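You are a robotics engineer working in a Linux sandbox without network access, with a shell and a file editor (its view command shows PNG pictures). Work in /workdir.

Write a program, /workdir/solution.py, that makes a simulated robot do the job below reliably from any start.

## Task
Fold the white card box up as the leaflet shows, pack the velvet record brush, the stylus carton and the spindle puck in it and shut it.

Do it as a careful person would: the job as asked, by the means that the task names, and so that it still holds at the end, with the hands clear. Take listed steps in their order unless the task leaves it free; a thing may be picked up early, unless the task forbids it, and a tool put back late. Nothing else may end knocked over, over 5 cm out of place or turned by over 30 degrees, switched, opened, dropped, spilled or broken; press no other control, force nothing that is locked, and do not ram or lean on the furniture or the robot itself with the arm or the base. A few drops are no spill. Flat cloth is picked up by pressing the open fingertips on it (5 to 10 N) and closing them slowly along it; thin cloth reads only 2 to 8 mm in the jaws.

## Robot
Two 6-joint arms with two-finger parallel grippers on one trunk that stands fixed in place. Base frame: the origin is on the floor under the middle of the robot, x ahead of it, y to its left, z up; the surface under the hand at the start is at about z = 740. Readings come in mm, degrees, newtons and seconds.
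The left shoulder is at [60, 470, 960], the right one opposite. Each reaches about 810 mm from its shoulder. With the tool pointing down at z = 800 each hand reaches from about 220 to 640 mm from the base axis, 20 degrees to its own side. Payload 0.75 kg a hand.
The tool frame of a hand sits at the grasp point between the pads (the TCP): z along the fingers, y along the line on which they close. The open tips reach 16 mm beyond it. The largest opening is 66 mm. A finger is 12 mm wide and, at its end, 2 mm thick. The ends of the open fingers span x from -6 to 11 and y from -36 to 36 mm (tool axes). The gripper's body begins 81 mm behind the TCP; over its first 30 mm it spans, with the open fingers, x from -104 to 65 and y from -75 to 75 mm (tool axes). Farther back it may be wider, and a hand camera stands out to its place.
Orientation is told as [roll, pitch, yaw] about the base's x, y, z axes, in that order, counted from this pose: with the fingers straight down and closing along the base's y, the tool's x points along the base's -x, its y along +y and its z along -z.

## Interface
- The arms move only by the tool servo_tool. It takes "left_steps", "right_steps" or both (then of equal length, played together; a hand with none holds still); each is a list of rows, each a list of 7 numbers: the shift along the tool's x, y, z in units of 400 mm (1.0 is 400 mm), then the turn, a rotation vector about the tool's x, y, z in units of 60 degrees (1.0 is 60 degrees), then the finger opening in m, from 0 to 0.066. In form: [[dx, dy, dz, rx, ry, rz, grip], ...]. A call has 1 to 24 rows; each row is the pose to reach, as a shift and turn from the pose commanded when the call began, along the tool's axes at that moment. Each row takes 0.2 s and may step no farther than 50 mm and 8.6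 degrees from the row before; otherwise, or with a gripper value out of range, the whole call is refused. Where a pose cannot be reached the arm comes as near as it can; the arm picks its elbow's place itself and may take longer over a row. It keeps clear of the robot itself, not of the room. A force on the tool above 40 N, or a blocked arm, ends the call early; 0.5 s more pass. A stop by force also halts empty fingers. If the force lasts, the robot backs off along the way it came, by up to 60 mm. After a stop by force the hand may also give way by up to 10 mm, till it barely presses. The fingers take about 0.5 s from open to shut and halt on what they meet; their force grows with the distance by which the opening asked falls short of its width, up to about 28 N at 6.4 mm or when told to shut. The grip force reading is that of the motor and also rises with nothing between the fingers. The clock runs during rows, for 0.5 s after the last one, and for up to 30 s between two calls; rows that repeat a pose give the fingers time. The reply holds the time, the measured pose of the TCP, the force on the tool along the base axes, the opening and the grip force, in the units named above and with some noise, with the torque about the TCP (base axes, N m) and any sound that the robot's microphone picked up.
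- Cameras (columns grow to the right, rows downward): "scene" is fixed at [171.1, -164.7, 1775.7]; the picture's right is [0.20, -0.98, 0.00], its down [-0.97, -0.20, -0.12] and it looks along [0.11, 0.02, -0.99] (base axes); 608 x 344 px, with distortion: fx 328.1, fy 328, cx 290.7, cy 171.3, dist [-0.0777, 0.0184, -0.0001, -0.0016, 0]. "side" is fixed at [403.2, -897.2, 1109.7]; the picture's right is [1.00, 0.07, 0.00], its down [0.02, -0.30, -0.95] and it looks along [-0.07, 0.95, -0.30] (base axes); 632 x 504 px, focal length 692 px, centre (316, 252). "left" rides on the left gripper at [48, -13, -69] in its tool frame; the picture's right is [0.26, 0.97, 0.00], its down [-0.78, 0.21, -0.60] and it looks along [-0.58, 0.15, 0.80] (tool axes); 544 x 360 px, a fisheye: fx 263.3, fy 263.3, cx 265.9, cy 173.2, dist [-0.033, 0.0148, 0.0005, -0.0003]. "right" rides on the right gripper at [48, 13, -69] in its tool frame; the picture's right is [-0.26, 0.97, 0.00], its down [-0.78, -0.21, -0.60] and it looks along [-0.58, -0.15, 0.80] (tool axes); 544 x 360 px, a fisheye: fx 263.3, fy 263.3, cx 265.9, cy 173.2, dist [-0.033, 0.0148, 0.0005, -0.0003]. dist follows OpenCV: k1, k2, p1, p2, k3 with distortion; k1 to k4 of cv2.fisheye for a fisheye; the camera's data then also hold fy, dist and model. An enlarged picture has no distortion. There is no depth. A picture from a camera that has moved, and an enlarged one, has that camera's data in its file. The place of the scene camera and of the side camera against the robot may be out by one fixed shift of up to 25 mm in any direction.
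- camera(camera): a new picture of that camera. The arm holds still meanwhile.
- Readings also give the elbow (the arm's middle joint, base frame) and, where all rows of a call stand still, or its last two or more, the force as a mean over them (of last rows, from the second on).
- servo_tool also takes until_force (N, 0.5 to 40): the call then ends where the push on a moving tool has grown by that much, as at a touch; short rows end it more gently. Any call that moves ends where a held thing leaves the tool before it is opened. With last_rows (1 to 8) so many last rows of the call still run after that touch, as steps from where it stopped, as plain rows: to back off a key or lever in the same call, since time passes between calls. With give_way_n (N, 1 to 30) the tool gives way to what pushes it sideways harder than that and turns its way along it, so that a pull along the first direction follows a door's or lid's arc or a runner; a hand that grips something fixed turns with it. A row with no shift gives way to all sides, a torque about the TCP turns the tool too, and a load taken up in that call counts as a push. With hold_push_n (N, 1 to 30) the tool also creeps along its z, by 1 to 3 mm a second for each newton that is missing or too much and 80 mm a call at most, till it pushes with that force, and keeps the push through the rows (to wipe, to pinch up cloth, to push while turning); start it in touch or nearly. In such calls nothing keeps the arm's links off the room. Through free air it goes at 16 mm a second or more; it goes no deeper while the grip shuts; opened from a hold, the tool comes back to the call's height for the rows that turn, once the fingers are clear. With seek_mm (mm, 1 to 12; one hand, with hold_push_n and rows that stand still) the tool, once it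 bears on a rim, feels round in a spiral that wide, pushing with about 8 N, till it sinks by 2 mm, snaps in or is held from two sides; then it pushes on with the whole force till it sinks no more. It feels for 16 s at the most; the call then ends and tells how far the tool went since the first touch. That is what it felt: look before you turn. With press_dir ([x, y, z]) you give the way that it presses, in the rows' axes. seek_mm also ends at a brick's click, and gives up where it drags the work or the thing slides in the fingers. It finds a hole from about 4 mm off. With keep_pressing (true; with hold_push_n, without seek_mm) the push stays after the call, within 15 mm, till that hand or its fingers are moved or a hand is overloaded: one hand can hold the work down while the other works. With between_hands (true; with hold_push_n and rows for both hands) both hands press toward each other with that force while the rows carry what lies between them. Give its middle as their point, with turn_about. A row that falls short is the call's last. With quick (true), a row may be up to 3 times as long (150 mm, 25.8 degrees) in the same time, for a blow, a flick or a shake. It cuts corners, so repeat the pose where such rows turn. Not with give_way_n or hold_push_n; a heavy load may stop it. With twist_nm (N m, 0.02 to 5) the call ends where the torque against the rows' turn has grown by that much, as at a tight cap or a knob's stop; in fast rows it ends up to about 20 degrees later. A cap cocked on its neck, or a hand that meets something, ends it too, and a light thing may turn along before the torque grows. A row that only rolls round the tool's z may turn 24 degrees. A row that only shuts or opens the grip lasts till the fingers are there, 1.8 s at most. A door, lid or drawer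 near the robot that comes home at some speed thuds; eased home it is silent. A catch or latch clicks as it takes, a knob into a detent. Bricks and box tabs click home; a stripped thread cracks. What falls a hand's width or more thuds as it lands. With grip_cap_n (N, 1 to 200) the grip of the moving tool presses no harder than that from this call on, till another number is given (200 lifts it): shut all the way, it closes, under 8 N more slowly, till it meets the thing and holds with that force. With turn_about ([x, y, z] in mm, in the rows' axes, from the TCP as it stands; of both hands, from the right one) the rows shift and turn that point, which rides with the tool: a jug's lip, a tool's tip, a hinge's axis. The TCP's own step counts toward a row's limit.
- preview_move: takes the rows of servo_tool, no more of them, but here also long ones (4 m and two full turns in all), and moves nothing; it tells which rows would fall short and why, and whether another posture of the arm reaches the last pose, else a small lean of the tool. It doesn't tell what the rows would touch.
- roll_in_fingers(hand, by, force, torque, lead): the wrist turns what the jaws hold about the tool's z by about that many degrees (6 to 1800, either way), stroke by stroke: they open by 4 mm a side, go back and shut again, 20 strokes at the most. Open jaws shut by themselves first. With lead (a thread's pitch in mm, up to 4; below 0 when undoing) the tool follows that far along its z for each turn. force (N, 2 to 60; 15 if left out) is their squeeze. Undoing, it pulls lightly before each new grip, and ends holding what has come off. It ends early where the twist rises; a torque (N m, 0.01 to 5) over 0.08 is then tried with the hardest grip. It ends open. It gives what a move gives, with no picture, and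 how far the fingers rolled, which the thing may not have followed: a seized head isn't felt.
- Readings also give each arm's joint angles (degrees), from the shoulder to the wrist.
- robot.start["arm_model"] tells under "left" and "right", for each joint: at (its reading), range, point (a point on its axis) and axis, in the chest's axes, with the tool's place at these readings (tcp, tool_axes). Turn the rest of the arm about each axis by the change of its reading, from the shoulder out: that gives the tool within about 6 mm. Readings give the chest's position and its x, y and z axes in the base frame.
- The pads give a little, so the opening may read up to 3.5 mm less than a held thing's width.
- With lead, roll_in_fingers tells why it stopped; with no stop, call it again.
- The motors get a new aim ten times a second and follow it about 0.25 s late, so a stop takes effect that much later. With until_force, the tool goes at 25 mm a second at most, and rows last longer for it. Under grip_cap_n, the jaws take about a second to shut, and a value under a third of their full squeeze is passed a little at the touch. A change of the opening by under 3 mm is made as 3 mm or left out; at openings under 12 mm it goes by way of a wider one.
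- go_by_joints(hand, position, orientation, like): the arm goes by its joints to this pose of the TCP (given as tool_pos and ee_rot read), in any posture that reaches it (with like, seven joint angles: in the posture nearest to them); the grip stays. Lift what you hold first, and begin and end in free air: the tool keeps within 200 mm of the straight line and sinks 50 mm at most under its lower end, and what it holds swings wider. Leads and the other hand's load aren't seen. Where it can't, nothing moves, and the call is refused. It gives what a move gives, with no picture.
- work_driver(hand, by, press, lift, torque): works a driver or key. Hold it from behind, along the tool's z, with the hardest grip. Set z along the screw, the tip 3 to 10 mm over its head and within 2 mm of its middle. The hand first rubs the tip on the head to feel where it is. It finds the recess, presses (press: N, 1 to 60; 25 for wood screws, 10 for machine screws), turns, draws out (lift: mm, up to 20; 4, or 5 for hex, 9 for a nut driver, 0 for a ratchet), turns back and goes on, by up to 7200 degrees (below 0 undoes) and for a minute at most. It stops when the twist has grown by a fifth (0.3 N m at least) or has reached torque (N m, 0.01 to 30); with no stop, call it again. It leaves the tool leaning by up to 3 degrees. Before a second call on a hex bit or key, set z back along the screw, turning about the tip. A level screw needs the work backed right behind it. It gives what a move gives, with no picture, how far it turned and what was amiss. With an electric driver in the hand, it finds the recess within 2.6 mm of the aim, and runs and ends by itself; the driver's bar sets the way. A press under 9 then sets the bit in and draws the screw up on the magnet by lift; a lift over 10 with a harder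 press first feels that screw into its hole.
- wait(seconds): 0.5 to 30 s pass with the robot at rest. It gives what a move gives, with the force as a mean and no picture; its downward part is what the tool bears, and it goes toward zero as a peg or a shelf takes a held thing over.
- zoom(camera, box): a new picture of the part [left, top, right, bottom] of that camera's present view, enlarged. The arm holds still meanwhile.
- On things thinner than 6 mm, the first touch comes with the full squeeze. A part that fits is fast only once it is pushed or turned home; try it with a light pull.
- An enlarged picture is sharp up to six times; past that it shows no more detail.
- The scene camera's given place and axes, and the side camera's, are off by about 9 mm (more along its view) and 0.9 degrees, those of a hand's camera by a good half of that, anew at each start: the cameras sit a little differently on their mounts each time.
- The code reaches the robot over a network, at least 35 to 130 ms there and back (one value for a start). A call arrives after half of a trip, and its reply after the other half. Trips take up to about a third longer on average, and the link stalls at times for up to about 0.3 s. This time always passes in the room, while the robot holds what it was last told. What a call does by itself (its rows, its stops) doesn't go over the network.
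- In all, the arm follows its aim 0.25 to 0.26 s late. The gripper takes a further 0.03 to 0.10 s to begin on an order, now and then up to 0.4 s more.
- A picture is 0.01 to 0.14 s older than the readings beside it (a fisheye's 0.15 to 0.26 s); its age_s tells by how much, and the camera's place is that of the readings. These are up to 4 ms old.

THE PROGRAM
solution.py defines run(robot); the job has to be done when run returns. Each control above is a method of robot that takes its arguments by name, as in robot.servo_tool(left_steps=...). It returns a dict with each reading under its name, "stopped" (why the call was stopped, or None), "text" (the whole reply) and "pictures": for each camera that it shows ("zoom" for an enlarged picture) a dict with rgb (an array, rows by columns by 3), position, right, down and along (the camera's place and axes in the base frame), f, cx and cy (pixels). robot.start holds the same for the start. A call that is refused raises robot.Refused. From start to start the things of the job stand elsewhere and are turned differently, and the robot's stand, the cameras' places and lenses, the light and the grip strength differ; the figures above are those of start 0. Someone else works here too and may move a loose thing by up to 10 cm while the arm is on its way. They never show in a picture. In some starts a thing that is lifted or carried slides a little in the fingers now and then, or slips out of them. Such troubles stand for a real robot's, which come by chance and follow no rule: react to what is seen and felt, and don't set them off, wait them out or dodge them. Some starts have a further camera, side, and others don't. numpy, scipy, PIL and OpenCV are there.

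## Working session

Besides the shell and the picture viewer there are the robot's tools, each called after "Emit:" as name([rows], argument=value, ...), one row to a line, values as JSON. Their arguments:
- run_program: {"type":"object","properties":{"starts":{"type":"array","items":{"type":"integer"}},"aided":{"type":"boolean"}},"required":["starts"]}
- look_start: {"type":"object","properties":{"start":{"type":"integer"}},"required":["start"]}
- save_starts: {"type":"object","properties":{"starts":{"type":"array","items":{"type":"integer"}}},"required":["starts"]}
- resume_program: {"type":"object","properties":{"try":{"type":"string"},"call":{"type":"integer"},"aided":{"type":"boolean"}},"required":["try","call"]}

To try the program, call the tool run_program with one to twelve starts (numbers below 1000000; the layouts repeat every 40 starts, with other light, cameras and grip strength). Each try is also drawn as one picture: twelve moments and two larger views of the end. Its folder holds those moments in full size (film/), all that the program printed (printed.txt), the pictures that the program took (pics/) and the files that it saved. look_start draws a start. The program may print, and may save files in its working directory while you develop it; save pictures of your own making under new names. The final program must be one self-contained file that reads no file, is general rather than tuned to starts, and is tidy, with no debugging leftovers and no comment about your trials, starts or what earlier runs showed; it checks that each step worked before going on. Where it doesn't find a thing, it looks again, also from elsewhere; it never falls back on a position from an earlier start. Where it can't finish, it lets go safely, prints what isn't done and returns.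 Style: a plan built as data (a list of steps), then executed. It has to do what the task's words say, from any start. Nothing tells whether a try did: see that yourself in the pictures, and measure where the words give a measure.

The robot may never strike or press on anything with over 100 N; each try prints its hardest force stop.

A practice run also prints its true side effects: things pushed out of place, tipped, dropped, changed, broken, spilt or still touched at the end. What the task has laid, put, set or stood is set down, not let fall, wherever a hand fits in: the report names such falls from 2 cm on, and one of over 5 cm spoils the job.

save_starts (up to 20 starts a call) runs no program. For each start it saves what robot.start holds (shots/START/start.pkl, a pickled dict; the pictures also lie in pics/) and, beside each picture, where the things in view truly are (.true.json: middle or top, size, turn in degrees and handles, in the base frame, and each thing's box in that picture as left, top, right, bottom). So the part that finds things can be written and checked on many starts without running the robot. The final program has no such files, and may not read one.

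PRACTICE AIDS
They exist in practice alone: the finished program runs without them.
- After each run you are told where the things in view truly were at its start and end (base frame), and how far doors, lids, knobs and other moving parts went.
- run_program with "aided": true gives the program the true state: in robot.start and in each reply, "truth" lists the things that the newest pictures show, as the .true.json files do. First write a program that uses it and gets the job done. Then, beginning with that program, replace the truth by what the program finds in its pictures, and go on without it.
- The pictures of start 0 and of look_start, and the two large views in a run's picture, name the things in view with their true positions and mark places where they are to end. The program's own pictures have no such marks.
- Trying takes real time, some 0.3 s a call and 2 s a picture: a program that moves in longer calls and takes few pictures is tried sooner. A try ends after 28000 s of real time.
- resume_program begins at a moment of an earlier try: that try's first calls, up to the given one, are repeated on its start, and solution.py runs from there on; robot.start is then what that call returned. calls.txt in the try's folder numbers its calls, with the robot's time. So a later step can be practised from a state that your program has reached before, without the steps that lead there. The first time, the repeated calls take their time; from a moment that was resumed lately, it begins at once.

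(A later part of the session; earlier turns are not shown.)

```bash
cd /workdir && cat src/g_items.py src/h_station.py
```

```text
# ---------------------------------------------------------------- carrying the things

def take_stock(job):
    """Chart the table and find what things the scene camera shows."""
    job.go_home()
    view = job.shoot("scene")
    if job.match([view], (), [[], FAR_OFF], (12, 7, 4, 3, 3)) and max(job.box.angle.values()) < 4:
        job.room = Room(view, job.box)
    for item in job.items:
        notice(job, item, view, (440, -170), 340)


def notice(job, item, view, middle, reach):
    """Take the place of an item from a view, if that shows it."""
    place = item.find(view, job.room, middle, reach)
    if place is None:
        return False
    item.level = CARD * (abs(job.box.frame.local(on_table(*place).origin)[:2]) < 80).all()
    if item.level:
        finer = item.find(view, job.room, place, 60, item.level)
        place = place if finer is None else finer
    if item.place is not None:
        place[2] = item.place[2] + wrap(place[2] - item.place[2], 180)
    item.place = place
    return True


def spot(job, item):
    """Find an item anywhere: with the scene camera, or else with the right hand's from several places."""
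    item.place = None
    take_stock(job)
    for x, y in [(420, -200), (330, -300), (520, -260), (330, -80), (520, -40), job.box.place[:2]]:
        views = (gaze("right", np.array([x, y, TABLE]), Rz(yaw) @ DOWN, 330) for yaw in (45, 0, 90, -45, 135))
        aim = next((aim for aim in views if job.possible("right", aim, 10)), None)
        if item.place is None and aim:
            job.travel("right", aim)
            notice(job, item, job.shoot("right"), (x, y), 200)
    if item.place is None:
        raise Trouble(f"the {item.name} is not seen")


def sight(job, item, aim):
    """Find an item with the right hand drawn back from an aim at it. Returns whether it lies where it was expected."""
    before = item.place
    job.hover("right", aim.moved(aim.axes @ [10, 0, -80]), 75)
    view = job.shoot("right")
    if not (notice(job, item, view, before, 70) or notice(job, item, view, before, 170)):
        spot(job, item)
    return apart(before, item.place) < 12


@dataclass
class Grip:
    """How the right hand holds an item: turned against its length, rolled across the fingers, pitched along them."""
    item: Item
    turned: float
    roll: float
    pitch: float

    @property
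    def width(self):
        return self.item.size[self.turned % 180 == 0] / cosd(self.roll)

    def aim(self, place, level, play=0.0, **rest):
        span = min(self.width + play, WIDE)
        point = np.array([*place[:2], TABLE + level + (3.5 if self.roll else 5) + span * abs(sind(self.roll)) / 2])
        return replace(fingertip(point, Rz(place[2] + self.turned) @ Rx(self.roll) @ Ry(self.pitch) @ DOWN, span), **rest)

    def fits(self, job, place, level, play, obstacles):
        aim = self.aim(place, level, play)
        return job.possible("right", aim) and aim.gap(obstacles[obstacles[:, 2] > aim.point[2] - 1]) > 3

    def way(self, target, level, obstacles):
        """Aims that carry the item to above a target, no higher than what stands in the way asks for."""
        item = self.item
        places = np.linspace(item.place, target, int(apart(item.place, target) / 15) + 2)
        near = np.linalg.norm(places[:, None, :2] - obstacles[:, :2], axis=2) < np.hypot(*item.size[:2]) / 2 + 22
        heights = np.where(near, obstacles[:, 2] - TABLE, max(item.level, level)).max(1) + 10
        heights = np.maximum.accumulate([max(heights[i:] - 22 * np.arange(len(heights) - i)) for i in range(len(heights))])
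        return [self.aim(place, height, grip=0) for place, height in zip(places, heights)]


def choose_grip(job, item, targets, level, upright):
    """The most upright grip that takes the item from its place to one of the targets, with that target."""
    obstacles, symmetry = job.obstacles(item), 45 if item.round else 180
    turns = range(0, 360, 45 if item.round else 180 if upright or item.size[0] > 54 else 90)
    rolls = (0,) if upright or item.round else (0, 8, -8, 15, -15)
    grips = [Grip(item, *way) for way in product(turns, rolls, range(-40, 41, 8))]
    for grip in sorted(grips, key=lambda g: 3 * abs(g.roll) + abs(g.pitch) + g.width / 2):
        if not grip.fits(job, item.place, item.level, 20, obstacles):
            continue
        for x, y, yaw in targets:
            turning = sorted(wrap(yaw - item.place[2] + np.arange(0, 360, symmetry)), key=abs)
            for target in (np.array([x, y, item.place[2] + by]) for by in turning if abs(by) < 140):
                if grip.fits(job, target, level, 10, obstacles):
                    way = grip.way(target, level, obstacles)
                    if all(job.possible("right", aim, -4) for aim in way):
                        if abs(np.diff([job.arms["right"].solve(aim) for aim in way], axis=0)).max() < 30:
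                            return grip, target
    raise NoGrip(f"no grip takes the {item.name} to where it should go")


def pick_up(job, item, targets, level, upright):
    """Close the right hand on an item that is to go to one of the targets. Returns the grip and the target."""
    arms, arm = job.arms, job.arms["right"]
    if item.place is None:
        spot(job, item)
    for _ in range(4):
        grip, target = choose_grip(job, item, targets, level, upright)
        if sight(job, item, grip.aim(item.place, item.level)):
            break
    else:
        raise Trouble(f"the {item.name} does not stay where it was seen")
    aim = grip.aim(item.place, item.level, 20)
    job.travel("right", aim.moved(22 * Z))
    arms.settle("right")
    arms.move("right", aim, step=7)
    if arm.now(aim).point[2] > aim.point[2] + 5:
        raise Trouble(f"a finger has come down on the {item.name}")
    arms.move("right", grip.aim(item.place, item.level, grip=0), rest=8, grip_cap_n=item.squeeze)
    if not -6 < arm.opening - grip.width < 4:
        raise Trouble(f"the fingers have missed the {item.name}")
    return grip, target


def set_down(job, grip, target, level):
    """Lower the held item on to its target, let it go and see where it has come to lie."""
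    item, arms = grip.item, job.arms
    arms.move("right", grip.aim(target, level + 8, grip=0), step=15, carrying=True)
    arms.move("right", grip.aim(target, level - 1, grip=0), step=4)
    free = grip.aim(target, level, 10)
    arms.move("right", free, rest=2, grip_cap_n=200)
    item.place, item.level = target, level
    arms.move("right", arms["right"].lifted(free, TABLE + 80), step=15)
    sight(job, item, grip.aim(target, level))


def move_item(job, item, targets, level=0.0):
    """Carry an item to the first of the targets that will do; those at a level above the table are in the box."""
    box = job.box
    grip, target = pick_up(job, item, targets, level, upright=level > 0)
    way = grip.way(target, level, job.obstacles(item))
    job.arms.move("right", *way, step=16, carrying=True)
    if level and not (job.match([job.shoot("left")], (), [NEAR_BY, FAR_OFF]) and apart(box.place, job.box.place) < 7):
        job.arms.move("right", *way[::-1], step=16, carrying=True)
        set_down(job, grip, item.place, item.level)
        raise Trouble("the box has been moved")
    set_down(job, grip, target, level)


def drag(job, item, goal):
    """Press on top of an item and draw it some way toward a goal, past what else lies there."""
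    obstacles, way = job.obstacles(item), np.r_[goal[:2] - item.place[:2], 0]

    def clearance(shift):
        return min(np.linalg.norm(item.outline(item.place + shift)[:, None, :2] - obstacles[:, :2], axis=2).min(), 15)

    shift = max((Rz(by) @ unit(way) * min(np.linalg.norm(way), 60) for by in (0, 25, -25, 50, -50)), key=clearance)
    for lean, heading in product(range(0, 49, 6), range(0, 360, 30)):
        aim = fingertip(item.top, Rz(heading) @ Ry(-lean) @ DOWN)
        if all(job.possible("right", end, 3) and end.gap(obstacles) > 3 for end in (aim, aim.moved(shift))):
            break
    else:
        raise Trouble(f"the {item.name} is out of reach")
    if sight(job, item, aim):
        job.press("right", replace(aim, point=item.top), item.squeeze, flat=False)
        held = job.arms["right"].aim
        job.arms.move("right", held.moved(shift, push=held.push + 0.4 * item.squeeze * unit(shift)), step=6, rest=2)
        job.let_go("right")
        item.place = item.place + shift
        sight(job, item, aim.moved(shift))


# ---------------------------------------------------------------- sliding the box to where the hands reach it

SIDE_STATION, MAIN_STATION = (408, 70, 3), (400, 2, 2)
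STATIONS = np.array(list(product(range(340, 441, 4), range(-34, 111, 4), range(-9, 22, 3))), float)
FLAT_AREA = [(140, -139), (88, -197), (45, -275)]       # half widths and front ends, of the blank and the hand before it
WALLED_AREA = [(90, -100)]


def placed(places, points):
    """Where points given round a box at the origin lie for each of many places of the box."""
    c, s, (x, y, z) = cosd(places[:, 2:]), sind(places[:, 2:]), np.atleast_2d(points).T
    return np.dstack([places[:, :1] + c * x - s * y, places[:, 1:2] + s * x + c * y, z + 0 * c])


def work_gap(job, places, points):
    """How far points keep out of the area that the work needs, for the worst of some places of the box."""
    local = np.array([on_table(*place).local(points) for place in places])
    area = WALLED_AREA if job.locked else FLAT_AREA
    return np.min([np.maximum(abs(local[..., 0]) - half, front - local[..., 1]) for half, front in area], axis=(0, 1))


def margins(job, steps, places):
    """How much room some steps have to spare with the box at each of the places."""
    box, room = job.box.moved((0, 0, 0)), job.room
    gaps = [room.leaflet_gap(placed(places, box.corners())).min(1) - 8,
            room.edge_gap(placed(places, box.frame(PANELS["floor"].corners))).min(1)]
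    for hand, aim in (pose for step in steps for pose in step.poses(box)):
        gaps.append(job.leeway(hand, placed(places, aim.hull), placed(places, aim.wrist)[:, 0]))
    return np.min(gaps, axis=0)


def best_station(job, step):
    """The place for the box at which the step has most room, if it can be with the next ones too, and that room."""
    spare = margins(job, [step], STATIONS)
    good = np.flatnonzero(spare >= min(spare.max() - 2, 7))
    ahead = margins(job, [later for later in PLAN[PLAN.index(step):] if later.station == step.station], STATIONS[good])
    off = np.linalg.norm((STATIONS[good] - step.station) * [1, 1, 2], axis=1)
    best = good[(np.minimum(spare[good], 12) + np.clip(ahead, -5, 10) - 0.1 * off).argmax()]
    return STATIONS[best], spare[best]


def in_the_way(job, item, places):
    return not item.level and work_gap(job, places, item.outline()).min() < 12


def park(job, item, places):
    """Set an item down within easy reach, clear of the box at all these places."""
    spots = np.array(list(product(range(270, 600, 15), range(-480, -120, 15), (0, 45, 90, 135))), float)
    spots = spots[np.linalg.norm(spots[:, :2] - SHOULDER["right"][:2], axis=1) < 570]
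    foot, berth = (placed(spots, item.outline((0, 0, 0), room)) for room in ((0, 0), (8, 24)))
    gaps = [work_gap(job, places, foot).min(1) - 25, job.room.edge_gap(foot).min(1) - 12,
            job.room.leaflet_gap(berth).min(1) - 30]
    for another in job.items:
        if another is not item and another.place is not None:
            edges = another.outline(room=(4, 12))[::2, :2]
            gaps.append(np.linalg.norm(berth[:, ::2, None, :2] - edges, axis=3).min((1, 2)) - 8)
            gaps.append(np.linalg.norm(spots[:, :2] - another.place[:2], axis=1) - 70)
    spare = np.min(gaps, axis=0)
    cost = np.linalg.norm(spots[:, :2] - item.place[:2], axis=1) - 8 * np.minimum(spare, 15)
    targets = [spots[i] for i in np.argsort(cost + 1000 * (spare < 0)) if spare[i] > -8][:40]
    if not targets:
        raise Trouble(f"there is no room to set the {item.name} aside")
    for _ in range(3):
        try:
            return move_item(job, item, targets)
        except NoGrip:
            drag(job, item, targets[0])


def slide_contacts(job, hand, target):
    """Aims at which the shut fingers can press on flat card and stay on it while the box goes to the target."""
    box, obstacles, found = job.box, job.obstacles(), []
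    ends = [Box(place).frame for place in (box.place, target)]
    for name, y, wide in (("lid", 235, 55), ("lid", 175, 55), ("back wall", 108, 55), ("floor", 45, 45), ("floor", 0, 45),
                          ("floor", -45, 45), ("front wall", -108, 60), ("inner wall", -168, 60)):
        if box.panel(name).axes[2, 2] < cosd(5) or box.panel(name).origin[2] > TABLE + 5:
            continue
        for x in (0, -wide, wide):
            points = [end(x, y, CARD) for end in ends]
            for lean in (0, 10, -10, 20, -20, 30):
                aims = [fingertip(point, leaning(hand, points[0], lean) @ DOWN) for point in points]
                if (all(job.possible(hand, aim, 3) and job.room.edge_gap(aim.point) > 12 for aim in aims)
                        and aims[0].gap(obstacles[obstacles[:, 2] > TABLE + 8]) > 6):
                    found.append((abs(lean) + abs(x) / 10, aims))
                    break
    return found


def slide(job, target):
    """Press on the card with both hands and slide it to the target; with one alone it cannot be turned."""
    arms, start = job.arms, job.box.place
    contacts = {hand: slide_contacts(job, hand, target) for hand in HANDS}
    choices = []
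    for (cost, left), (more, right) in product(*contacts.values()):
        spread = left[0].point[1] - right[0].point[1]
        if spread > 100 and min(min(a.gap(b.hull), b.gap(a.hull)) for a, b in zip(left, right)) > 25:
            choices.append((cost + more - 0.15 * min(spread, 300), {"left": left[0], "right": right[0]}))
    if not choices:
        target = np.r_[start[:2] + unit(target[:2] - start[:2]) * min(np.linalg.norm(target[:2] - start[:2]), 80), start[2]]
        choices = [(cost, {hand: aims[0]}) for hand in HANDS for cost, aims in slide_contacts(job, hand, target)]
    if not choices:
        raise Trouble("no hand can slide the box")
    aims = min(choices, key=lambda choice: choice[0])[1]
    for hand in HANDS:
        if hand in aims:
            job.hover(hand, aims[hand], 110)
        else:
            job.travel(hand, HOME[hand])
    job.look(*aims)
    if apart(start, job.box.place) > 15:
        raise Trouble("the box has been moved")
    for hand, aim in aims.items():
        job.press(hand, aim, 14)
    frames = [on_table(*place) for place in np.linspace(job.box.place, target, int(apart(start, target) / 7) + 2)]
    paths = {}
    for hand in aims:
        held = arms[hand].aim
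        points = np.array([frame(frames[0].local(held.point)) for frame in frames])
        paths[hand] = [replace(held, point=point, push=held.push + 6 * unit(way))
                       for point, way in zip(points, np.gradient(points, axis=0))]
    arms.move_both(paths, 20, rest=2)
    short = {hand: (path[-1].point - arms[hand].now(path[-1]).point) * [1, 1, 0] for hand, path in paths.items()}
    if max(map(np.linalg.norm, short.values())) > 2.5:
        arms.move_both({hand: [path[-1].moved(np.clip(short[hand], -15, 15))] for hand, path in paths.items()}, 4, rest=2)
    job.tracker.expect("place", target, (8, 8, 3))
    job.let_go(*aims)
    for hand in aims:
        job.hover(hand, arms[hand].aim, 130)
    job.look(*aims)


def bring(job, step):
    """Slide the box, if need be, to where the step can be done, and clear away what lies in the way."""
    for _ in range(6):
        here = job.box.place
        spare = margins(job, [step], here[None])[0] if apart(here, step.station) < 90 else -np.inf
        target, best = (here, spare) if spare >= 0 else best_station(job, step)
        stays = spare >= min(0, best - 4)
        places = [here] if stays else np.linspace(here, target, 6)
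        blocking = [item for item in job.items if item.place is not None and in_the_way(job, item, places)]
        if blocking:
            job.travel("left", HOME["left"])
            park(job, blocking[0], [*places, MAIN_STATION])
        elif stays:
            return
        else:
            slide(job, target)
    raise Trouble("the box does not get to where the hands reach it")


class MakeRoom(Step):
    """Set aside what lies where the blank is to be folded, or where the hand could not take it upright later."""

    title = "make room for folding"

    def places(self, job):
        stations = [best_station(job, next(step for step in PLAN if step.station == station))[0]
                    for station in (SIDE_STATION, MAIN_STATION)]
        return [*np.linspace(job.box.place, stations[0], 6), *stations]

    def awkward(self, job):
        places = self.places(job)
        for item in job.items:
            reach = np.linalg.norm(item.place[:2] - SHOULDER["right"][:2])
            if in_the_way(job, item, places) or reach > 585 or item.place[0] < 262:
                yield item

    def done(self, job):
        return all(item.place is not None for item in job.items) and not any(self.awkward(job))

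    def do(self, job):
        take_stock(job)
        for item in job.items:
            if item.place is None:
                spot(job, item)
        for item in sorted(self.awkward(job), key=lambda item: item.place[1]):
            park(job, item, self.places(job))
```

```bash
cd /workdir && cat src/j_lid.py; cat dev/dbg.py; cat mk.sh v.sh lg.sh; cat dev/go.py; cat dev/e20.py
```

```text
# ---------------------------------------------------------------- the back wall and the lid

LID_RANGES = [{"back wall": (0, 93), "lid": (0, 99)}]
LID_OPEN, LID_DOWN = [{"back wall": (24, 60), "lid": (6, 57)}], [{"back wall": (78, 93), "lid": (66, 99)}]


def hook(box):
    """The right hand hooked over the front wall's top, where it keeps the box from sliding or tipping."""
    return Aim(box.frame(0, -76, WALL_TOP), box.frame.axes @ Rx(48) @ DOWN, 14, 1)


def unhook(job):
    axes = job.box.frame.axes
    job.let_go("right", shifts=(axes @ [0, -10, 8], axes @ [0, -55, 20]))


def lid_point(box, wall, lid, radius, x=0.0):
    """Where a finger's end lies on the lid's outside, at some radius from its crease."""
    return box.folded({"back wall": wall, "lid": lid}).panel("lid")(radius, -x, -CARD / 2) + 1.2 * box.frame.axes[:, 1]


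def behind_lid(box, wall, lid, radius, lean=48, span=0.0):
    """The left hand behind the lid: under its far end as long as that lies flatter than the finger's back."""
    face, length = 115 - lean, PANELS["lid"].length
    point = lid_point(box, wall, lid, radius)
    if wall + lid < face:
        point = lid_point(box, wall, lid, length) - (length - radius) * box.frame.axes @ [0, cosd(face), sind(face)]
    return Aim(np.maximum(point, [-np.inf, -np.inf, TABLE + 4]), box.frame.axes @ Rx(-lean) @ DOWN, span, -1)


class BackWall(Step):
    """Bend the back wall and the lid up from behind. Let go, they sink half way back and leave the box open."""

    title = "fold the back wall and the lid up"
    station = MAIN_STATION
    ranges = LID_RANGES
    RISE = [(6, 24, 129), (13, 32, 130), (20, 42, 132), (26, 52, 135), (24, 54, 70)]    # wall, lid, finger's radius
    PUSH = [(wall, max(68 - wall, 0), -6) for wall in (8, 18, 30, 42, 55, 68, 82, 98)]

    def poses(self, box):
        aims = [behind_lid(box, 0, 0, 154).moved(45 * Y), behind_lid(box, *self.PUSH[-1])]
        return [("left", aim) for aim in aims] + [("right", hook(box))] + Shut().poses(box)

    def done(self, job):
        return job.box.angle["back wall"] > 28

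    def do(self, job):
        arms = job.arms
        job.watch("left")
        hold_down(job, "right", hook, 12, flat=False)
        job.look("left")
        if job.box.angle["back wall"] + job.box.angle["lid"] < 9:
            self.lift_end(job)
            job.watch("left")
            job.look("left", ranges=[{"back wall": (0, 9), "lid": (0, 27)}])
        box = job.box
        back = box.frame.axes[:, 1]
        under = behind_lid(box, box.angle["back wall"], box.angle["lid"], 127)
        job.travel("left", under.moved(30 * back))
        rise = [stage for stage in self.RISE if sum(stage[:2]) > min(box.angle["back wall"] + box.angle["lid"], 75)]
        push = [behind_lid(box, *stage) for stage in self.PUSH]
        arms.move("left", under, *(behind_lid(box, *stage) for stage in rise), push[0].moved(9 * back), step=12)
        arms.move("left", *push, step=6, rest=10)
        arms.move("left", *push[:2:-1], push[3].moved(110 * back + 10 * Z), step=12)
        unhook(job)
        job.watch(*HANDS)
        job.look(*HANDS, ranges=LID_OPEN)

    @staticmethod
    def lift_end(job):
        arms, box = job.arms, job.box
        back, under = box.frame.axes[:, 1], behind_lid(box, 0, 0, 154)
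        job.travel("left", under.moved(45 * back))
        arms.settle("left")
        arms.move("left", under.moved(2 * back), step=6)
        arms.move("left", *(behind_lid(box, 0, lid, 154) for lid in (5, 10, 20, 30, 42)), behind_lid(box, 6, 48, 154), step=8)
        arms.move("left", *(behind_lid(box, 0, lid, 154) for lid in (42, 30, 20)),
                  behind_lid(box, 0, 20, 154).moved(25 * back), step=10)


@dataclass
class Pack(Step):
    index: int
    station = MAIN_STATION

    @property
    def title(self):
        return f"pack the {make_items()[self.index].name}"

    def poses(self, box):
        return Shut().poses(box)

    def done(self, job):
        item = job.items[self.index]
        return item.place is not None and self.clearance(job, item.place) > 1

    def clearance(self, job, place):
        """How far the item, at a place, keeps inside the walls and the flap's way, and off what has been packed."""
        item = job.items[self.index]
        inside = ([85, 72] - abs(job.box.frame.local(item.outline(place))[:, :2])).min()
        return min([inside] + [item.gap(packed, place) for packed in job.items[:self.index]])

    def do(self, job):
        item = job.items[self.index]
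        job.watch(*HANDS)
        job.look(*HANDS)
        box = job.box
        shifts = sorted(product(range(-18, 19, 6), (0, -4, 4, 12, 24, 48, 72)), key=np.linalg.norm)
        targets = [(*box.frame(*np.add(item.berth[:2], shift), 0)[:2], box.place[2] + item.berth[2]) for shift in shifts]
        try:
            move_item(job, item, [target for target in targets if self.clearance(job, target) > 6], CARD)
        except NoGrip:
            if item.level:
                drag(job, item, targets[0])
            else:
                park(job, item, [box.place])


class Shut(Step):
    """The left hand brings the lid over, the right one bends the flap in behind the front wall."""

    title = "shut the lid"
    station = MAIN_STATION
    ranges = LID_RANGES
    TUCK = [(22, 70, 2), (22, 85, 3), (22, 100, 3.5), (21, 112, 4), (17, 110, 4), (13.5, 106, 4)]   # gape, flap, push

    @staticmethod
    def on_flap(box, gape, flap, push=0.0):
        point = box.folded({"back wall": 90, "lid": 90 - gape, "flap": flap}).panel("flap")(30, 0, -CARD / 2)
        axes = box.frame.axes
        return Aim(point - 1.2 * axes[:, 1], axes @ Rx(35) @ DOWN, finger=1,
                   push=push * axes @ [0, sind(flap - gape), -cosd(flap - gape)])

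    @staticmethod
    def flush(box):
        """One finger on the front wall's top, the other on the lid."""
        return Aim(box.frame(0, -78, WALL_TOP), box.frame.axes @ DOWN, 20, -1)

    @staticmethod
    def gape(box):
        return 180 - box.angle["back wall"] - box.angle["lid"]

    def poses(self, box):
        left = [behind_lid(box, wall, lid, 48, 42, 60) for wall, lid in ((41, 28), (90, 63))]
        right = [hook(box), self.on_flap(box, 22, 55), self.flush(box), Aim(box.frame(0, 0, 70), DOWN, 30)]
        return [("left", aim) for aim in left] + [("right", aim) for aim in right]

    def done(self, job):
        return self.gape(job.box) < 5 and job.box.angle["back wall"] > 82

    def do(self, job):
        job.watch(*HANDS)
        job.look(*HANDS)
        if self.gape(job.box) > 14:
            self.bring_over(job)
            self.tuck(job)
            job.watch(*HANDS)
            job.look(*HANDS, ranges=LID_DOWN)
        if 2.5 < self.gape(job.box) <= 14:
            job.press("right", self.flush(job.box), 10, flat=False)
            job.let_go("right")
            job.watch("right")
            job.look(*HANDS, ranges=LID_DOWN)

    @staticmethod
    def bring_over(job):
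        arms = job.arms
        hold_down(job, "right", hook, 12, flat=False)
        job.look("left")
        box = job.box

        def behind(wall, lid, radius=48):
            return replace(behind_lid(box, wall, lid, radius, 42, 60), point=lid_point(box, wall, lid, radius))

        touch = behind(box.angle["back wall"], box.angle["lid"], 30)
        job.travel("left", touch.moved(box.frame.axes @ [0, 110, 10]))
        arms.move("left", touch, step=12)
        stages = [(wall, max(lid, box.angle["lid"] + 5), radius)
                  for wall, lid, radius in ((60, 28, 31), (75, 32, 33), (89, 40, 36), (90, 48, 43), (90, 55, 48))]
        arms.move("left", *(behind(*stage) for stage in stages), step=6)
        unhook(job)
        arms.move("left", behind(90, 63), step=4)
        job.tracker.expect("back wall", 89, 3)
        job.tracker.expect("lid", 63, 5)
        job.watch("right")
        job.look("right", ranges=[{"lid": (45, 80)}, {"flap": (35, 75)}])

    def tuck(self, job):
        arms, box = job.arms, job.box
        tip = arms["left"].now(arms["left"].aim).point
        radius, x = box.panel("lid").local(tip)[0] + 1, box.frame.local(tip)[0]
        y, z = box.frame.local(lid_point(box, 90, 69, radius))[1:]
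        span = np.hypot(83.3 - y, z - 42)

        def on_lid(gape, ahead=0.0, down=2.0, play=0.0):
            """One finger on the lid, the other behind the back wall."""
            point = lid_point(box, 90, 90 - gape, radius, x)
            lean = np.degrees(np.arccos(min((83.3 + play - box.frame.local(point)[1]) / span, 1)))
            return Aim(point, box.frame.axes @ Rx(-lean) @ DOWN, span, -1, push=box.frame.axes @ [0, -ahead, -down])

        arms.move("left", on_lid(21), step=3, swing=2)
        job.look("right", ranges=[{"lid": (55, 82)}])
        box = job.box
        back = box.frame.axes[:, 1]
        touch = self.on_flap(box, self.gape(box), box.angle["flap"])
        job.travel("right", touch.moved(-25 * back + 5 * Z))
        arms.settle("right")
        arms.move("right", touch, step=5)
        for gape, flap, push in self.TUCK:
            arms.move_both({"left": [on_lid(gape, push, 2 + 0.6 * push)], "right": [self.on_flap(box, gape, flap, push)]}, 4, rest=2)
        off = self.on_flap(box, *self.TUCK[-1][:2]).moved(-14 * back + 2 * Z)
        arms.move_both({"left": [on_lid(12, 1, 5)], "right": [off]}, 4, rest=2)
        arms.move("right", off.moved(-30 * back + 30 * Z))
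        for gape, down in ((8, 6), (6, 6)):
            arms.move("left", on_lid(gape, 1, down, 1.5), step=4, swing=2)
        arms.move("left", arms["left"].aim.moved(6 * Z + 2 * back, push=np.zeros(3)), step=2)
        arms.move("left", arms["left"].aim.moved(60 * Z + 30 * back), step=10)

# ======== DEV ========
import builtins, pickle, json, time, io, sys, base64, zlib
np.set_printoptions(precision=1,suppress=True,linewidth=200)
def print(*a,**k):
    with open('log.txt','a') as f: builtins.print(*a,**k,file=f)
SHORT={'right side':'RS','left side':'LS','right front ear':'RFE','left front ear':'LFE','right back ear':'RBE','left back ear':'LBE','front wall':'FW','wall top':'WT','inner wall':'IW','back wall':'BW','lid':'LID','right lid wing':'RW','left lid wing':'LW','lid flap':'FL'}
LONG={'RW':'right wing','LW':'left wing','FL':'flap',**{v:k for k,v in SHORT.items() if v not in('RW','LW','FL')}}
ABBR={v:k for k,v in LONG.items()}
TRUTH={}; SHOWN={}; G=dict(job=None,t=0,rec=[],keep=True)
def tru(r):
    for t in r.get('truth',[]):
        n=t['name'].replace('white card box ','')
        if n in SHORT: TRUTH[SHORT[n]]=t['now']
        elif n=='white card box': TRUTH['box']=tuple(int(v) for v in (*t['centre'],t['yaw'],t['tilt']))
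        elif 'centre' in t: TRUTH[n.split()[-1]]=tuple(int(v) for v in (*t['centre'],t['yaw'],t['tilt']))
def news():
    new={k:v for k,v in TRUTH.items() if (max(abs(np.subtract(v,SHOWN.get(k,0)))[:3])>1 if isinstance(v,tuple) else abs(v-SHOWN.get(k,0))>.9)}
    SHOWN.update(new); return ' '.join(f'{k}={v}'.replace(' ','') for k,v in new.items())
def caller():
    f=sys._getframe(2); o=[]
    while f and f.f_code.co_name not in('run','carry_out'):
        if f.f_code.co_name not in('play','move','move_both','fly','stay','g','w','<listcomp>','dev_play','split_play'): o.append(f'{f.f_code.co_name}:{f.f_lineno}')
        f=f.f_back
    return '<'.join(o[:2])
class Counted:
    def __init__(s,robot,n=0): s.r=robot; s.n=n; s.start=robot.start; s.Refused=robot.Refused
    def __getattr__(s,k):
        if k in('r','n'): raise AttributeError(k)
        f=getattr(s.r,k)
        def g(**kw):
            out=f(**kw); s.n+=1; tru(out); G['t']=out.get('time_s',G['t'])
            for key in out:
                if key=='heard' or 'out of reach' in key or (key=='stopped' and out[key]): print('!!',key,str(out[key])[:200])
            return out
        return g
_play=Arms.play
def dev_play(s,paths,*a,**k):
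    try: _play(s,paths,*a,**k)
    finally:
        F=G['job'].box.frame
        for h in paths:
            m=s[h]; n=m.now(m.aim); print(f"  {s.robot.n} {caller()} {h[0]}",F.local(n.point),'e',F.axes.T@(n.point-m.aim.point),'F',(F.axes.T@m.force).round().astype(int),f'o{m.opening}/{m.squeeze}',news())
Arms.play=dev_play
_match=Job.match
def dev_match(s,views,ranges,searches,*a):
    if G['keep']: G['rec'].append(dict(n=s.robot.n,state=s.tracker.state.copy(),doubt=s.tracker.doubt.copy(),views=[(v.camera,v.lens,v.q) for v in views],args=(ranges,searches,*a),truth=dict(TRUTH)))
    ok=_match(s,views,ranges,searches,*a); b=s.box; T=s.tracker
    o=f"* {s.robot.n} {caller()} {'+'.join(v.camera[0] for v in views)} {'ok' if ok else 'FAIL'} {G['fit']} at {b.place}"
    if 'box' in TRUTH: o+=f" d{b.place-np.array(TRUTH['box'])[[0,1,3]]}"
    for n in CREASES:
        t=TRUTH.get(ABBR[n],b.angle[n])
        if any(n in g for g in ranges) or abs(t-b.angle[n])>2: o+=f" {ABBR[n]}={b.angle[n]:.0f}({t-b.angle[n]:+.0f}~{T.spread(n)[0]:.1f})"
    print(o); return ok
Job.match=dev_match
_fit=Tracker.fit
def dev_fit(s,*a):
    p,ok=_fit(s,*a); G['fit']=f'{ok.sum()}/{len(ok)}'; return p,ok
Tracker.fit=dev_fit
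class Pk(pickle.Pickler):
    def persistent_id(s,o):
        if isinstance(o,Counted): return 'robot'
        n=getattr(o,'__name__',None)
        if isinstance(n,str) and globals().get(n) is o: return n
def checkpoint(job,name):
    b=io.BytesIO(); room=job.room
    if room: room.chart.rgb=room.chart.points=room.chart.pale=room.chart.seen=None; room.gap=room.gap.round()
    Pk(b).dump((job,dict(TRUTH))); open(f'cp_{name}.pkl','wb').write(pickle.dumps(dict(n=job.robot.n,z=zlib.compress(b.getvalue()))))
def start(robot):
    tru(robot.start)
    if STATE is None: job=Job(Counted(robot))
    else:
        st=pickle.loads(base64.b64decode(STATE)); r=Counted(robot,st['n'])
        class Un(pickle.Unpickler):
            def persistent_load(s,k): return r if k=='robot' else globals()[k]
        job,t=Un(io.BytesIO(zlib.decompress(st['z']))).load(); TRUTH.update(t); tru(robot.start); news()
    G['job']=job; return job
_notice=notice
def notice(job,item,view,*a):
    ok=_notice(job,item,view,*a); t=TRUTH.get(item.name.split()[-1]); p=item.place
    print(f"+ {job.robot.n} {caller()} {view.camera[0]} {item.name.split()[-1]}",(p,item.level,t and np.r_[p[:2]-t[:2],wrap(p[2]-t[3],180)]) if ok else 'not seen'); return ok
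_best=best_station
_slide=slide
def slide(job,target): print('> slide',job.box.place,'->',target); _slide(job,target)
_cg=choose_grip
def choose_grip(*a):
    t=time.time(); g,tg=_cg(*a); print('> grip',g.item.name,g.turned,g.roll,g.pitch,g.item.place,'->',tg,f'{time.time()-t:.1f}s'); return g,tg
def dump(): pickle.dump(G['rec'],open('rec.pkl','wb'))
#!/bin/bash
# usage: [CP=runs/NNN*/cp_x.pkl] [LAST=5] mk.sh go  -> dev build
cd /workdir; cat src/*.py dev/dbg.py $(for n in "$@"; do echo dev/$n.py; done) > solution.py
echo "LAST=${LAST:-99}; STALE=${STALE:-0}" >> solution.py
if [ -n "$CP" ]; then f=$(ls $CP | tail -1); echo "STATE='$(base64 -w0 $f)'" >> solution.py; python3 -c "import pickle;print('$f call',pickle.load(open('$f','rb'))['n'])"; else echo "STATE=None" >> solution.py; fi
python3 -m py_compile solution.py
#!/bin/bash
# v.sh CP script V
cd /workdir; CP=$1 ./mk.sh $2; echo "V=$3" >> solution.py
#!/bin/bash
# lg.sh RUN [step-from [step-to]]  -> log; B=1 brief (no move lines)
cd /workdir; f=$(ls -d runs/$1* | tail -1)/log.txt
awk -v a=${2:-0} -v b=${3:-99} '/^#### [0-9]/{s=$2} s>=a&&s<=b' $f | { [ -n "$B" ] && grep -v '^  [0-9]' || cat; } | sed -E 's/\[ +/[/g; s/ +/ /g; s/:[0-9]+//g' | cut -c1-${W:-170}
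import traceback
def run(robot):
    job=start(robot); first=G.get('first',0)
    try:
        if STATE is None: job.recover()
        elif STALE:
            job.arms.take(robot.start); job.robot.n=STALE
            for m in job.arms.arm.values(): m.aim=m.now(); m.halted(); m.rebase()
            job.recover(); job.look_again(PLAN[job.next].ranges)
        for i,step in enumerate(PLAN):
            if i<getattr(job,'next',0): continue
            if i>LAST: break
            print(f'#### {i} {step.title} call {job.robot.n} t={G["t"]}')
            ok=carry_out(job,step)
            if not ok: print('#### FAILED',i); break
            job.next=i+1; checkpoint(job,str(i))
        else:
            job.recover(); job.go_home(); job.arms.wait(5); job.shoot('scene'); print('#### ALL DONE',news(),TRUTH)
    except Exception: print(traceback.format_exc()[-1500:])
    finally: dump()
import traceback
def run(robot):
    job=start(robot)
    try:
        job.arms.take(robot.start); job.robot.n=455
        job.tracker.expect('place',(405.3,3.5,-.8),(1,1,.3))
        for m in job.arms.arm.values(): m.aim=m.now(); m.halted(); m.rebase()
        arms=job.arms; arm=arms['left']; st=PLAN[13]; crease=Box(job.box.place).crease(st.name)
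        def A(roll,span,inset=16.7,z=None,force=20,**k): return st.aim(crease,inset,1.2*sind(roll)+1.2 if z is None else z,roll,span,push=crease.axes@[-2*force/20,0,-force],**k)
        a=A(45,45,grip=40,force=25); q=arm.solve(a); arm.way=np.zeros(6); arm.goal=q; arm.sent=arm.command(q,a); arm.adrift=False
        print('V',V)
        if V==1:
            for r,s in((35,50),(25,56),(15,62),(5,66)): arms.move('left',A(r,s,force=12))
            arms.move('left',A(0,66,force=0,z=9))
        if V==2:
            arms.move('left',A(45,43,force=10),*(A(45,s,force=10) for s in(49,55,61,66)))
            for r in(30,15,3): arms.move('left',A(r,66,force=10))
            arms.move('left',A(0,66,force=0,z=9))
        if V==3:
            for r in(35,25,15): arms.move('left',A(r,44,force=14))
            arms.move('left',*(A(10,s,force=10) for s in(49,55,61,66)))
            arms.move('left',A(0,66,force=0,z=9))
        if V==4:
            arms.move('left',A(45,43,force=6))
            arms.move('left',A(45,55,inset=22,z=6,force=0),A(45,66,inset=26,z=9,force=0))
            arms.move('left',A(0,66,inset=22,force=0,z=9))
        arms.move('left',arm.aim.moved(25*Z))
    except Exception: print(traceback.format_exc()[-1500:])
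```

```bash
cd /workdir && mkdir -p bak/src_069 && cp src/* bak/src_069/ && W=200 ./lg.sh 069_start0 11 11 | head -40; echo ------; W=200 ./lg.sh 069_start5 11 11 | head -30; echo -----; W=200 ./lg.sh 069_start2 11 11 | head -30; cat dev/split.py
```

```text
#### 11 roll the front wall over the ears call 363 t=812.3
 364 travel<watch r [-9.9 -270.4 150. ] e [-0.2 -0.5 -0. ] F [10 6 -1] o66.0/0.0 
 366 travel<hover l [0.6 40.2 120.6] e [0.6 0.2 0.6] F [-8 8 2] o65.6/0.0 
* 368 look<approach l+r ok 363/401 at [403.8 -7.6 2.1] d[2.8 0.4 -0.9]
 369 travel<press l [-1.2 38.6 9.6] e [-1.2 -1.4 0.6] F [-5 6 5] o0.0/21.6 
 370 press<hold_down l [-1.6 39.1 3.8] e [-1.6 -0.9 0.8] F [-1 0 17] o0.0/22.2 
* 371 look<do r ok 213/253 at [404.2 -7.9 2.1] d[2.2 0.1 -0.9]
 372 travel<lift r [-0.6 -204.1 4.6] e [-0.6 -0.8 -1.4] F [-7 -2 5] o0.0/22.1 
 374 lift<do r [1.7 -63. 93.8] e [1.7 -2.5 0.6] F [-10 -14 1] o0.0/21.6 RFE=90.0 FW=90.5 WT=8.0 IW=24.9 LFE=90.0
 375 lift<do r [2.8 -61.4 96.1] e [2.8 -0.9 3. ] F [7 7 -1] o56.0/0.1 
 376 roll_over<do r [-0.6 -51.9 24.1] e [-0.6 -0.9 0.1] F [-2 -1 5] o32.2/1.1 FW=89.5 WT=28.0 IW=117.1
 377 roll_over<do r [0.7 -62.2 18.9] e [0.7 -0.2 4.9] F [-12 -12 9] o22.0/5.7 FW=90.5 WT=35.0 IW=125.4
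 378 roll_over<do r [2.1 -83.7 20.8] e [2.1 -0.4 5.8] F [5 4 3] o9.6/17.9 WT=55.9 IW=122.6
 379 roll_over<do r [2.4 -82.1 18.4] e [2.4 1.2 3.4] F [11 11 -2] o8.8/28.0 LS=87.7 WT=58.3 IW=121.1
 380 roll_over<do r [1.7 -83.6 19. ] e [1.7 -0.3 4. ] F [-11 -14 7] o8.8/28.1 WT=60.0 IW=119.5
 381 roll_over<do r [1.6 -82.3 17.2] e [1.6 1. 2.2] F [12 13 -5] o8.8/27.4 
 382 roll_over<do r [1. -83.7 17.7] e [1. -0.4 2.7] F [-12 -13 6] o8.8/27.7 
 383 roll_over<do r [1.2 -82.7 15.8] e [1.2 0.6 0.8] F [13 13 -6] o8.8/28.6 
 384 roll_over<do r [0.1 -84.1 16.8] e [0.1 -0.8 1.8] F [-10 -13 4] o8.8/27.8 
 385 roll_over<do r [-1.4 -88.7 16.1] e [-1.4 1.3 1.1] F [11 14 -3] o30.4/1.5 FW=88.8 WT=49.0 IW=108.6
 386 roll_over<do r [0.8 -90.3 95.5] e [0.8 -0.3 0.5] F [-1 0 -6] o30.2/0.0 RFE=88.9 FW=52.1 WT=33.7 IW=70.3 LFE=87.5
 387 let_go<do l [-1.1 39.8 27.7] e [0.9 0.5 -1. ] F [8 -9 -7] o0.0/21.7 
While trying to roll the front wall over the ears: the tabs have not clicked home
 388 withdraw<recover l [0.2 57. 100.3] e [1.3 1.3 0.3] F [-1 1 -6] o0.0/22.0 
 389 withdraw<recover r [2.8 -75.5 100.7] e [0.9 -0.4 0.7] F [-2 -2 -5] o42.2/0.0 
 390 travel<watch l [12.1 311.3 244.2] e [0.9 1.5 -0.8] F [10 -6 1] o66.0/0.1 
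 392 travel<watch r [-9.8 -270.8 149.4] e [-0.1 -0.9 -0.6] F [9 6 -2] o66.0/0.1 
* 394 look<look_again l+r ok 458/516 at [404.6 -6.9 2. ] d[2.6 1.1 -0. ] FW=49(+3~1.8) WT=17(+16~2.9) IW=92(-22~3.0)
 395 travel<watch r [-7.1 -271.1 154.8] e [2.3 -1.2 4.8] F [-9 -4 -2] o66.0/0.1 
 397 travel<hover l [0.9 38.7 121.2] e [0.9 -1.3 1.2] F [-6 6 2] o66.0/0.1 
* 399 look<approach l+r ok 290/325 at [404.2 -7.2 2. ] d[2.2 0.8 0. ] WT=16(+18~3.1) IW=90(-20~3.1)
 400 travel<press l [-0. 38. 8.5] e [-0. -2. -0.5] F [-6 7 4] o0.0/20.5 
 401 press<hold_down l [-0. 38.1 3.6] e [-0. -1.9 0.6] F [8 -8 14] o0.0/20.5 
* 402 look<do r ok 148/177 at [404.3 -7.8 2. ] d[2.3 0.2 -0. ] WT=16(+18~3.3) IW=90(-20~3.3)
 403 travel<push_up r [0.1 -154.3 68.2] e [0.1 -1.7 -2.2] F [-2 0 4] o66.0/0.1 
 404 push_up<do r [1.4 -88.2 42. ] e [1.4 -2.3 -1.4] F [-8 -8 4] o66.0/0.1 FW=81.8 LFE=88.8
 405 push_up<do r [1.6 -87.2 44.2] e [1.6 -1.4 0.8] F [-3 -5 4] o44.6/0.6 FW=85.1 WT=36.3 IW=78.7
 406 roll_over<do r [-0.9 -52.4 22.7] e [-0.9 -1.4 -1.3] F [-1 -1 4] o34.0/0.5 FW=87.1 LS=89.0 WT=44.7 IW=103.0
!! stopped stopped in row 6 (right hand): the held thing left the tool; the commanded pose is now the measured one
 408 roll_over<do r [1.5 -63. 16.2] e [1.5 -1. 2.2] F [-7 -9 5] o21.2/3.5 FW=90.3 WT=49.6 IW=114.4 LFE=89.8
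------
#### 11 roll the front wall over the ears call 432 t=980.5
 433 travel<watch r [-9.8 -269. 150.4] e [-0.1 0.9 0.4] F [9 6 -2] o66.0/0.0 
 435 travel<hover l [1.2 40.3 120. ] e [1.2 0.3 0. ] F [-7 7 2] o66.0/0.0 
* 437 look<approach l+r ok 347/387 at [413.9 5.1 1.5] d[2.9 4.1 0.5] WT=-3(+3~2.6) IW=10(-2~3.0)
 438 travel<press l [0.8 40.3 8.3] e [0.8 0.3 -0.7] F [-7 7 4] o0.0/18.2 
 439 press<hold_down l [1.4 39.9 2.8] e [1.4 -0.1 -0.2] F [0 0 15] o0.0/18.0 
* 440 look<do r ok 213/253 at [413.2 4.5 1.5] d[2.2 3.5 0.5] WT=-3(+3~2.6) IW=10(-3~3.0)
 441 travel<lift r [-1. -203.8 5.7] e [-1. 0. -0.3] F [-7 -3 5] o0.0/17.8 
 443 lift<do r [0.8 -62.7 94.1] e [0.8 -2.2 1. ] F [-11 -15 0] o0.0/17.6 LFE=89.5 RFE=89.5 IW=20.9 WT=13.8 FW=88.7
 444 lift<do r [1.6 -60.3 96.3] e [1.6 0.2 3.1] F [13 14 0] o55.6/0.0 FW=90.2
!! stopped stopped in row 23 (right hand): the held thing left the tool; the commanded pose is now the measured one
 446 roll_over<do r [-0.2 -49.4 23.2] e [-0.2 1.6 -0.8] F [5 5 5] o34.1/0.6 LS=90.1 IW=44.1 WT=97.7
 447 roll_over<do r [0.4 -60. 20.2] e [0.4 2. 6.2] F [-15 -18 8] o23.4/10.6 IW=60.0
 448 roll_over<do r [0.4 -83.5 22.5] e [0.4 -0.2 7.5] F [10 13 -1] o22.6/21.1 IW=62.7 WT=96.1
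 449 roll_over<do r [0.6 -82.6 22.1] e [0.6 0.7 7.1] F [5 6 2] o17.9/23.4 IW=74.3 WT=88.9 FW=88.8
 450 roll_over<do r [1.1 -82.7 23.1] e [1.1 0.6 8.1] F [-12 -15 8] o19.5/22.5 IW=79.9 WT=83.5 FW=90.5
 451 roll_over<do r [1.7 -81.7 22. ] e [1.7 1.6 7. ] F [7 6 1] o9.0/23.0 IW=109.6 WT=70.5
!! heard click, click
 452 roll_over<do r [2. -82.4 22.5] e [2. 0.9 7.5] F [-13 -16 10] o9.1/22.9 IW=100.6 WT=79.8
 453 roll_over<do r [0.9 -89.8 16.2] e [0.9 0.2 1.2] F [12 13 -5] o29.6/0.0 IW=99.3 FW=89.6
 454 roll_over<do r [0.3 -91. 96.3] e [0.3 -1. 1.3] F [0 -1 -6] o29.6/0.1 
 455 let_go<do l [2.6 41.8 30.4] e [0.4 1.4 2.6] F [9 -8 -7] o0.0/18.3 
 457 travel<watch l [4.1 309.7 246.1] e [-1.1 -0.3 1.1] F [10 -6 1] o65.5/0.1 
 460 travel<watch r [-9.5 -269.2 150. ] e [0.9 0.6 -0. ] F [10 7 0] o65.7/0.0 
* 462 look<do l+r ok 468/494 at [414.1 4.4 2.2] d[2.1 3.4 0.2]
-----
#### 11 roll the front wall over the ears call 341 t=800.2
 342 travel<watch r [-10.9 -271. 149.5] e [-0.8 -1.2 -0.5] F [10 7 -1] o65.5/0.1 
 344 travel<hover l [1.6 37.8 119.8] e [1.6 -2.2 -0.2] F [-8 8 1] o66.0/0.0 
* 346 look<approach l+r ok 372/402 at [414.3 7.5 1.3] d[4.3 5.5 0.3]
 347 travel<press l [-0.6 39.2 8.9] e [-0.6 -0.8 -0.1] F [-6 6 4] o0.0/23.7 
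 348 press<hold_down l [0.8 38.3 3. ] e [0.8 -1.7 -0. ] F [1 -1 18] o0.0/23.0 
* 349 look<do r ok 208/255 at [414.7 7. 1.3] d[3.7 6. 0.3]
 350 travel<lift r [-1.3 -204.7 5.3] e [-1.3 -0.8 -0.7] F [-9 -3 4] o0.0/24.4 
 352 lift<do r [1.8 -62.4 93.9] e [1.8 -1.9 0.7] F [-12 -15 0] o0.0/24.1 IW=17.7 WT=15.5 LFE=89.5 FW=89.4 RFE=89.5
 353 lift<do r [1.6 -61.8 95.3] e [1.6 -1.3 2.1] F [11 12 -1] o55.8/0.1 FW=90.4
!! stopped stopped in row 23 (right hand): the held thing left the tool; the commanded pose is now the measured one
 355 roll_over<do r [0.8 -50.9 27. ] e [0.8 0.1 3. ] F [3 3 8] o33.5/2.7 IW=41.4 WT=97.2 LS=90.1 FW=88.7 RS=90.1
 356 roll_over<do r [2.3 -62.5 22.3] e [2.3 -0.5 8.3] F [-7 -8 10] o22.0/6.8 IW=62.8
 357 roll_over<do r [2.7 -83. 24.4] e [2.7 0.3 9.4] F [1 0 1] o18.8/26.9 box=(412,2,741,1,0) IW=81.6 WT=82.3 FW=90.5
 358 roll_over<do r [3.4 -81.9 23.1] e [3.4 1.4 8.1] F [8 4 3] o9.0/27.7 IW=109.6 WT=70.4
!! heard click, click
 359 roll_over<do r [3.5 -82.6 23.4] e [3.5 0.7 8.4] F [-9 -13 7] o9.0/28.7 IW=100.7 WT=79.7
 360 roll_over<do r [-0.1 -90.5 17.1] e [-0.1 -0.5 2.1] F [12 12 -4] o29.8/0.1 IW=99.5 FW=89.6
 361 roll_over<do r [0.7 -90.6 98.6] e [0.7 -0.6 3.6] F [-3 -1 -6] o29.8/0.0 
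 362 let_go<do l [-0.9 40.4 28.8] e [-1.4 1.6 0.8] F [6 -7 -7] o0.0/23.0 
 364 travel<watch l [3.7 310.9 246.7] e [1.3 0.9 1.7] F [9 -5 1] o65.8/0.1 
 367 travel<watch r [-10.4 -270.2 148.9] e [0.5 -0.4 -1.1] F [10 6 -2] o65.8/0.1 
* 369 look<do l+r ok 462/493 at [415.1 7.7 2. ] d[3.1 4.7 1. ]
# split long plays of named callers into short calls, to see the truth on the way
_p2=Arms.play
def split_play(s,paths,rest=1,*a,**k):
    f=sys._getframe(1); names=[]
    while f: names.append(f.f_code.co_name); f=f.f_back
    n=max(map(len,paths.values()))
    if len(paths)>1 or n<=SPLIT or 'travel' in names or 'let_go' in names: return _p2(s,paths,rest,*a,**k)
    (h,p),=paths.items()
    for i in range(0,n,SPLIT): _p2(s,{h:p[i:i+SPLIT]},rest if i+SPLIT>=n else 0,*a,**k)
Arms.play=split_play
SPLIT=3
```

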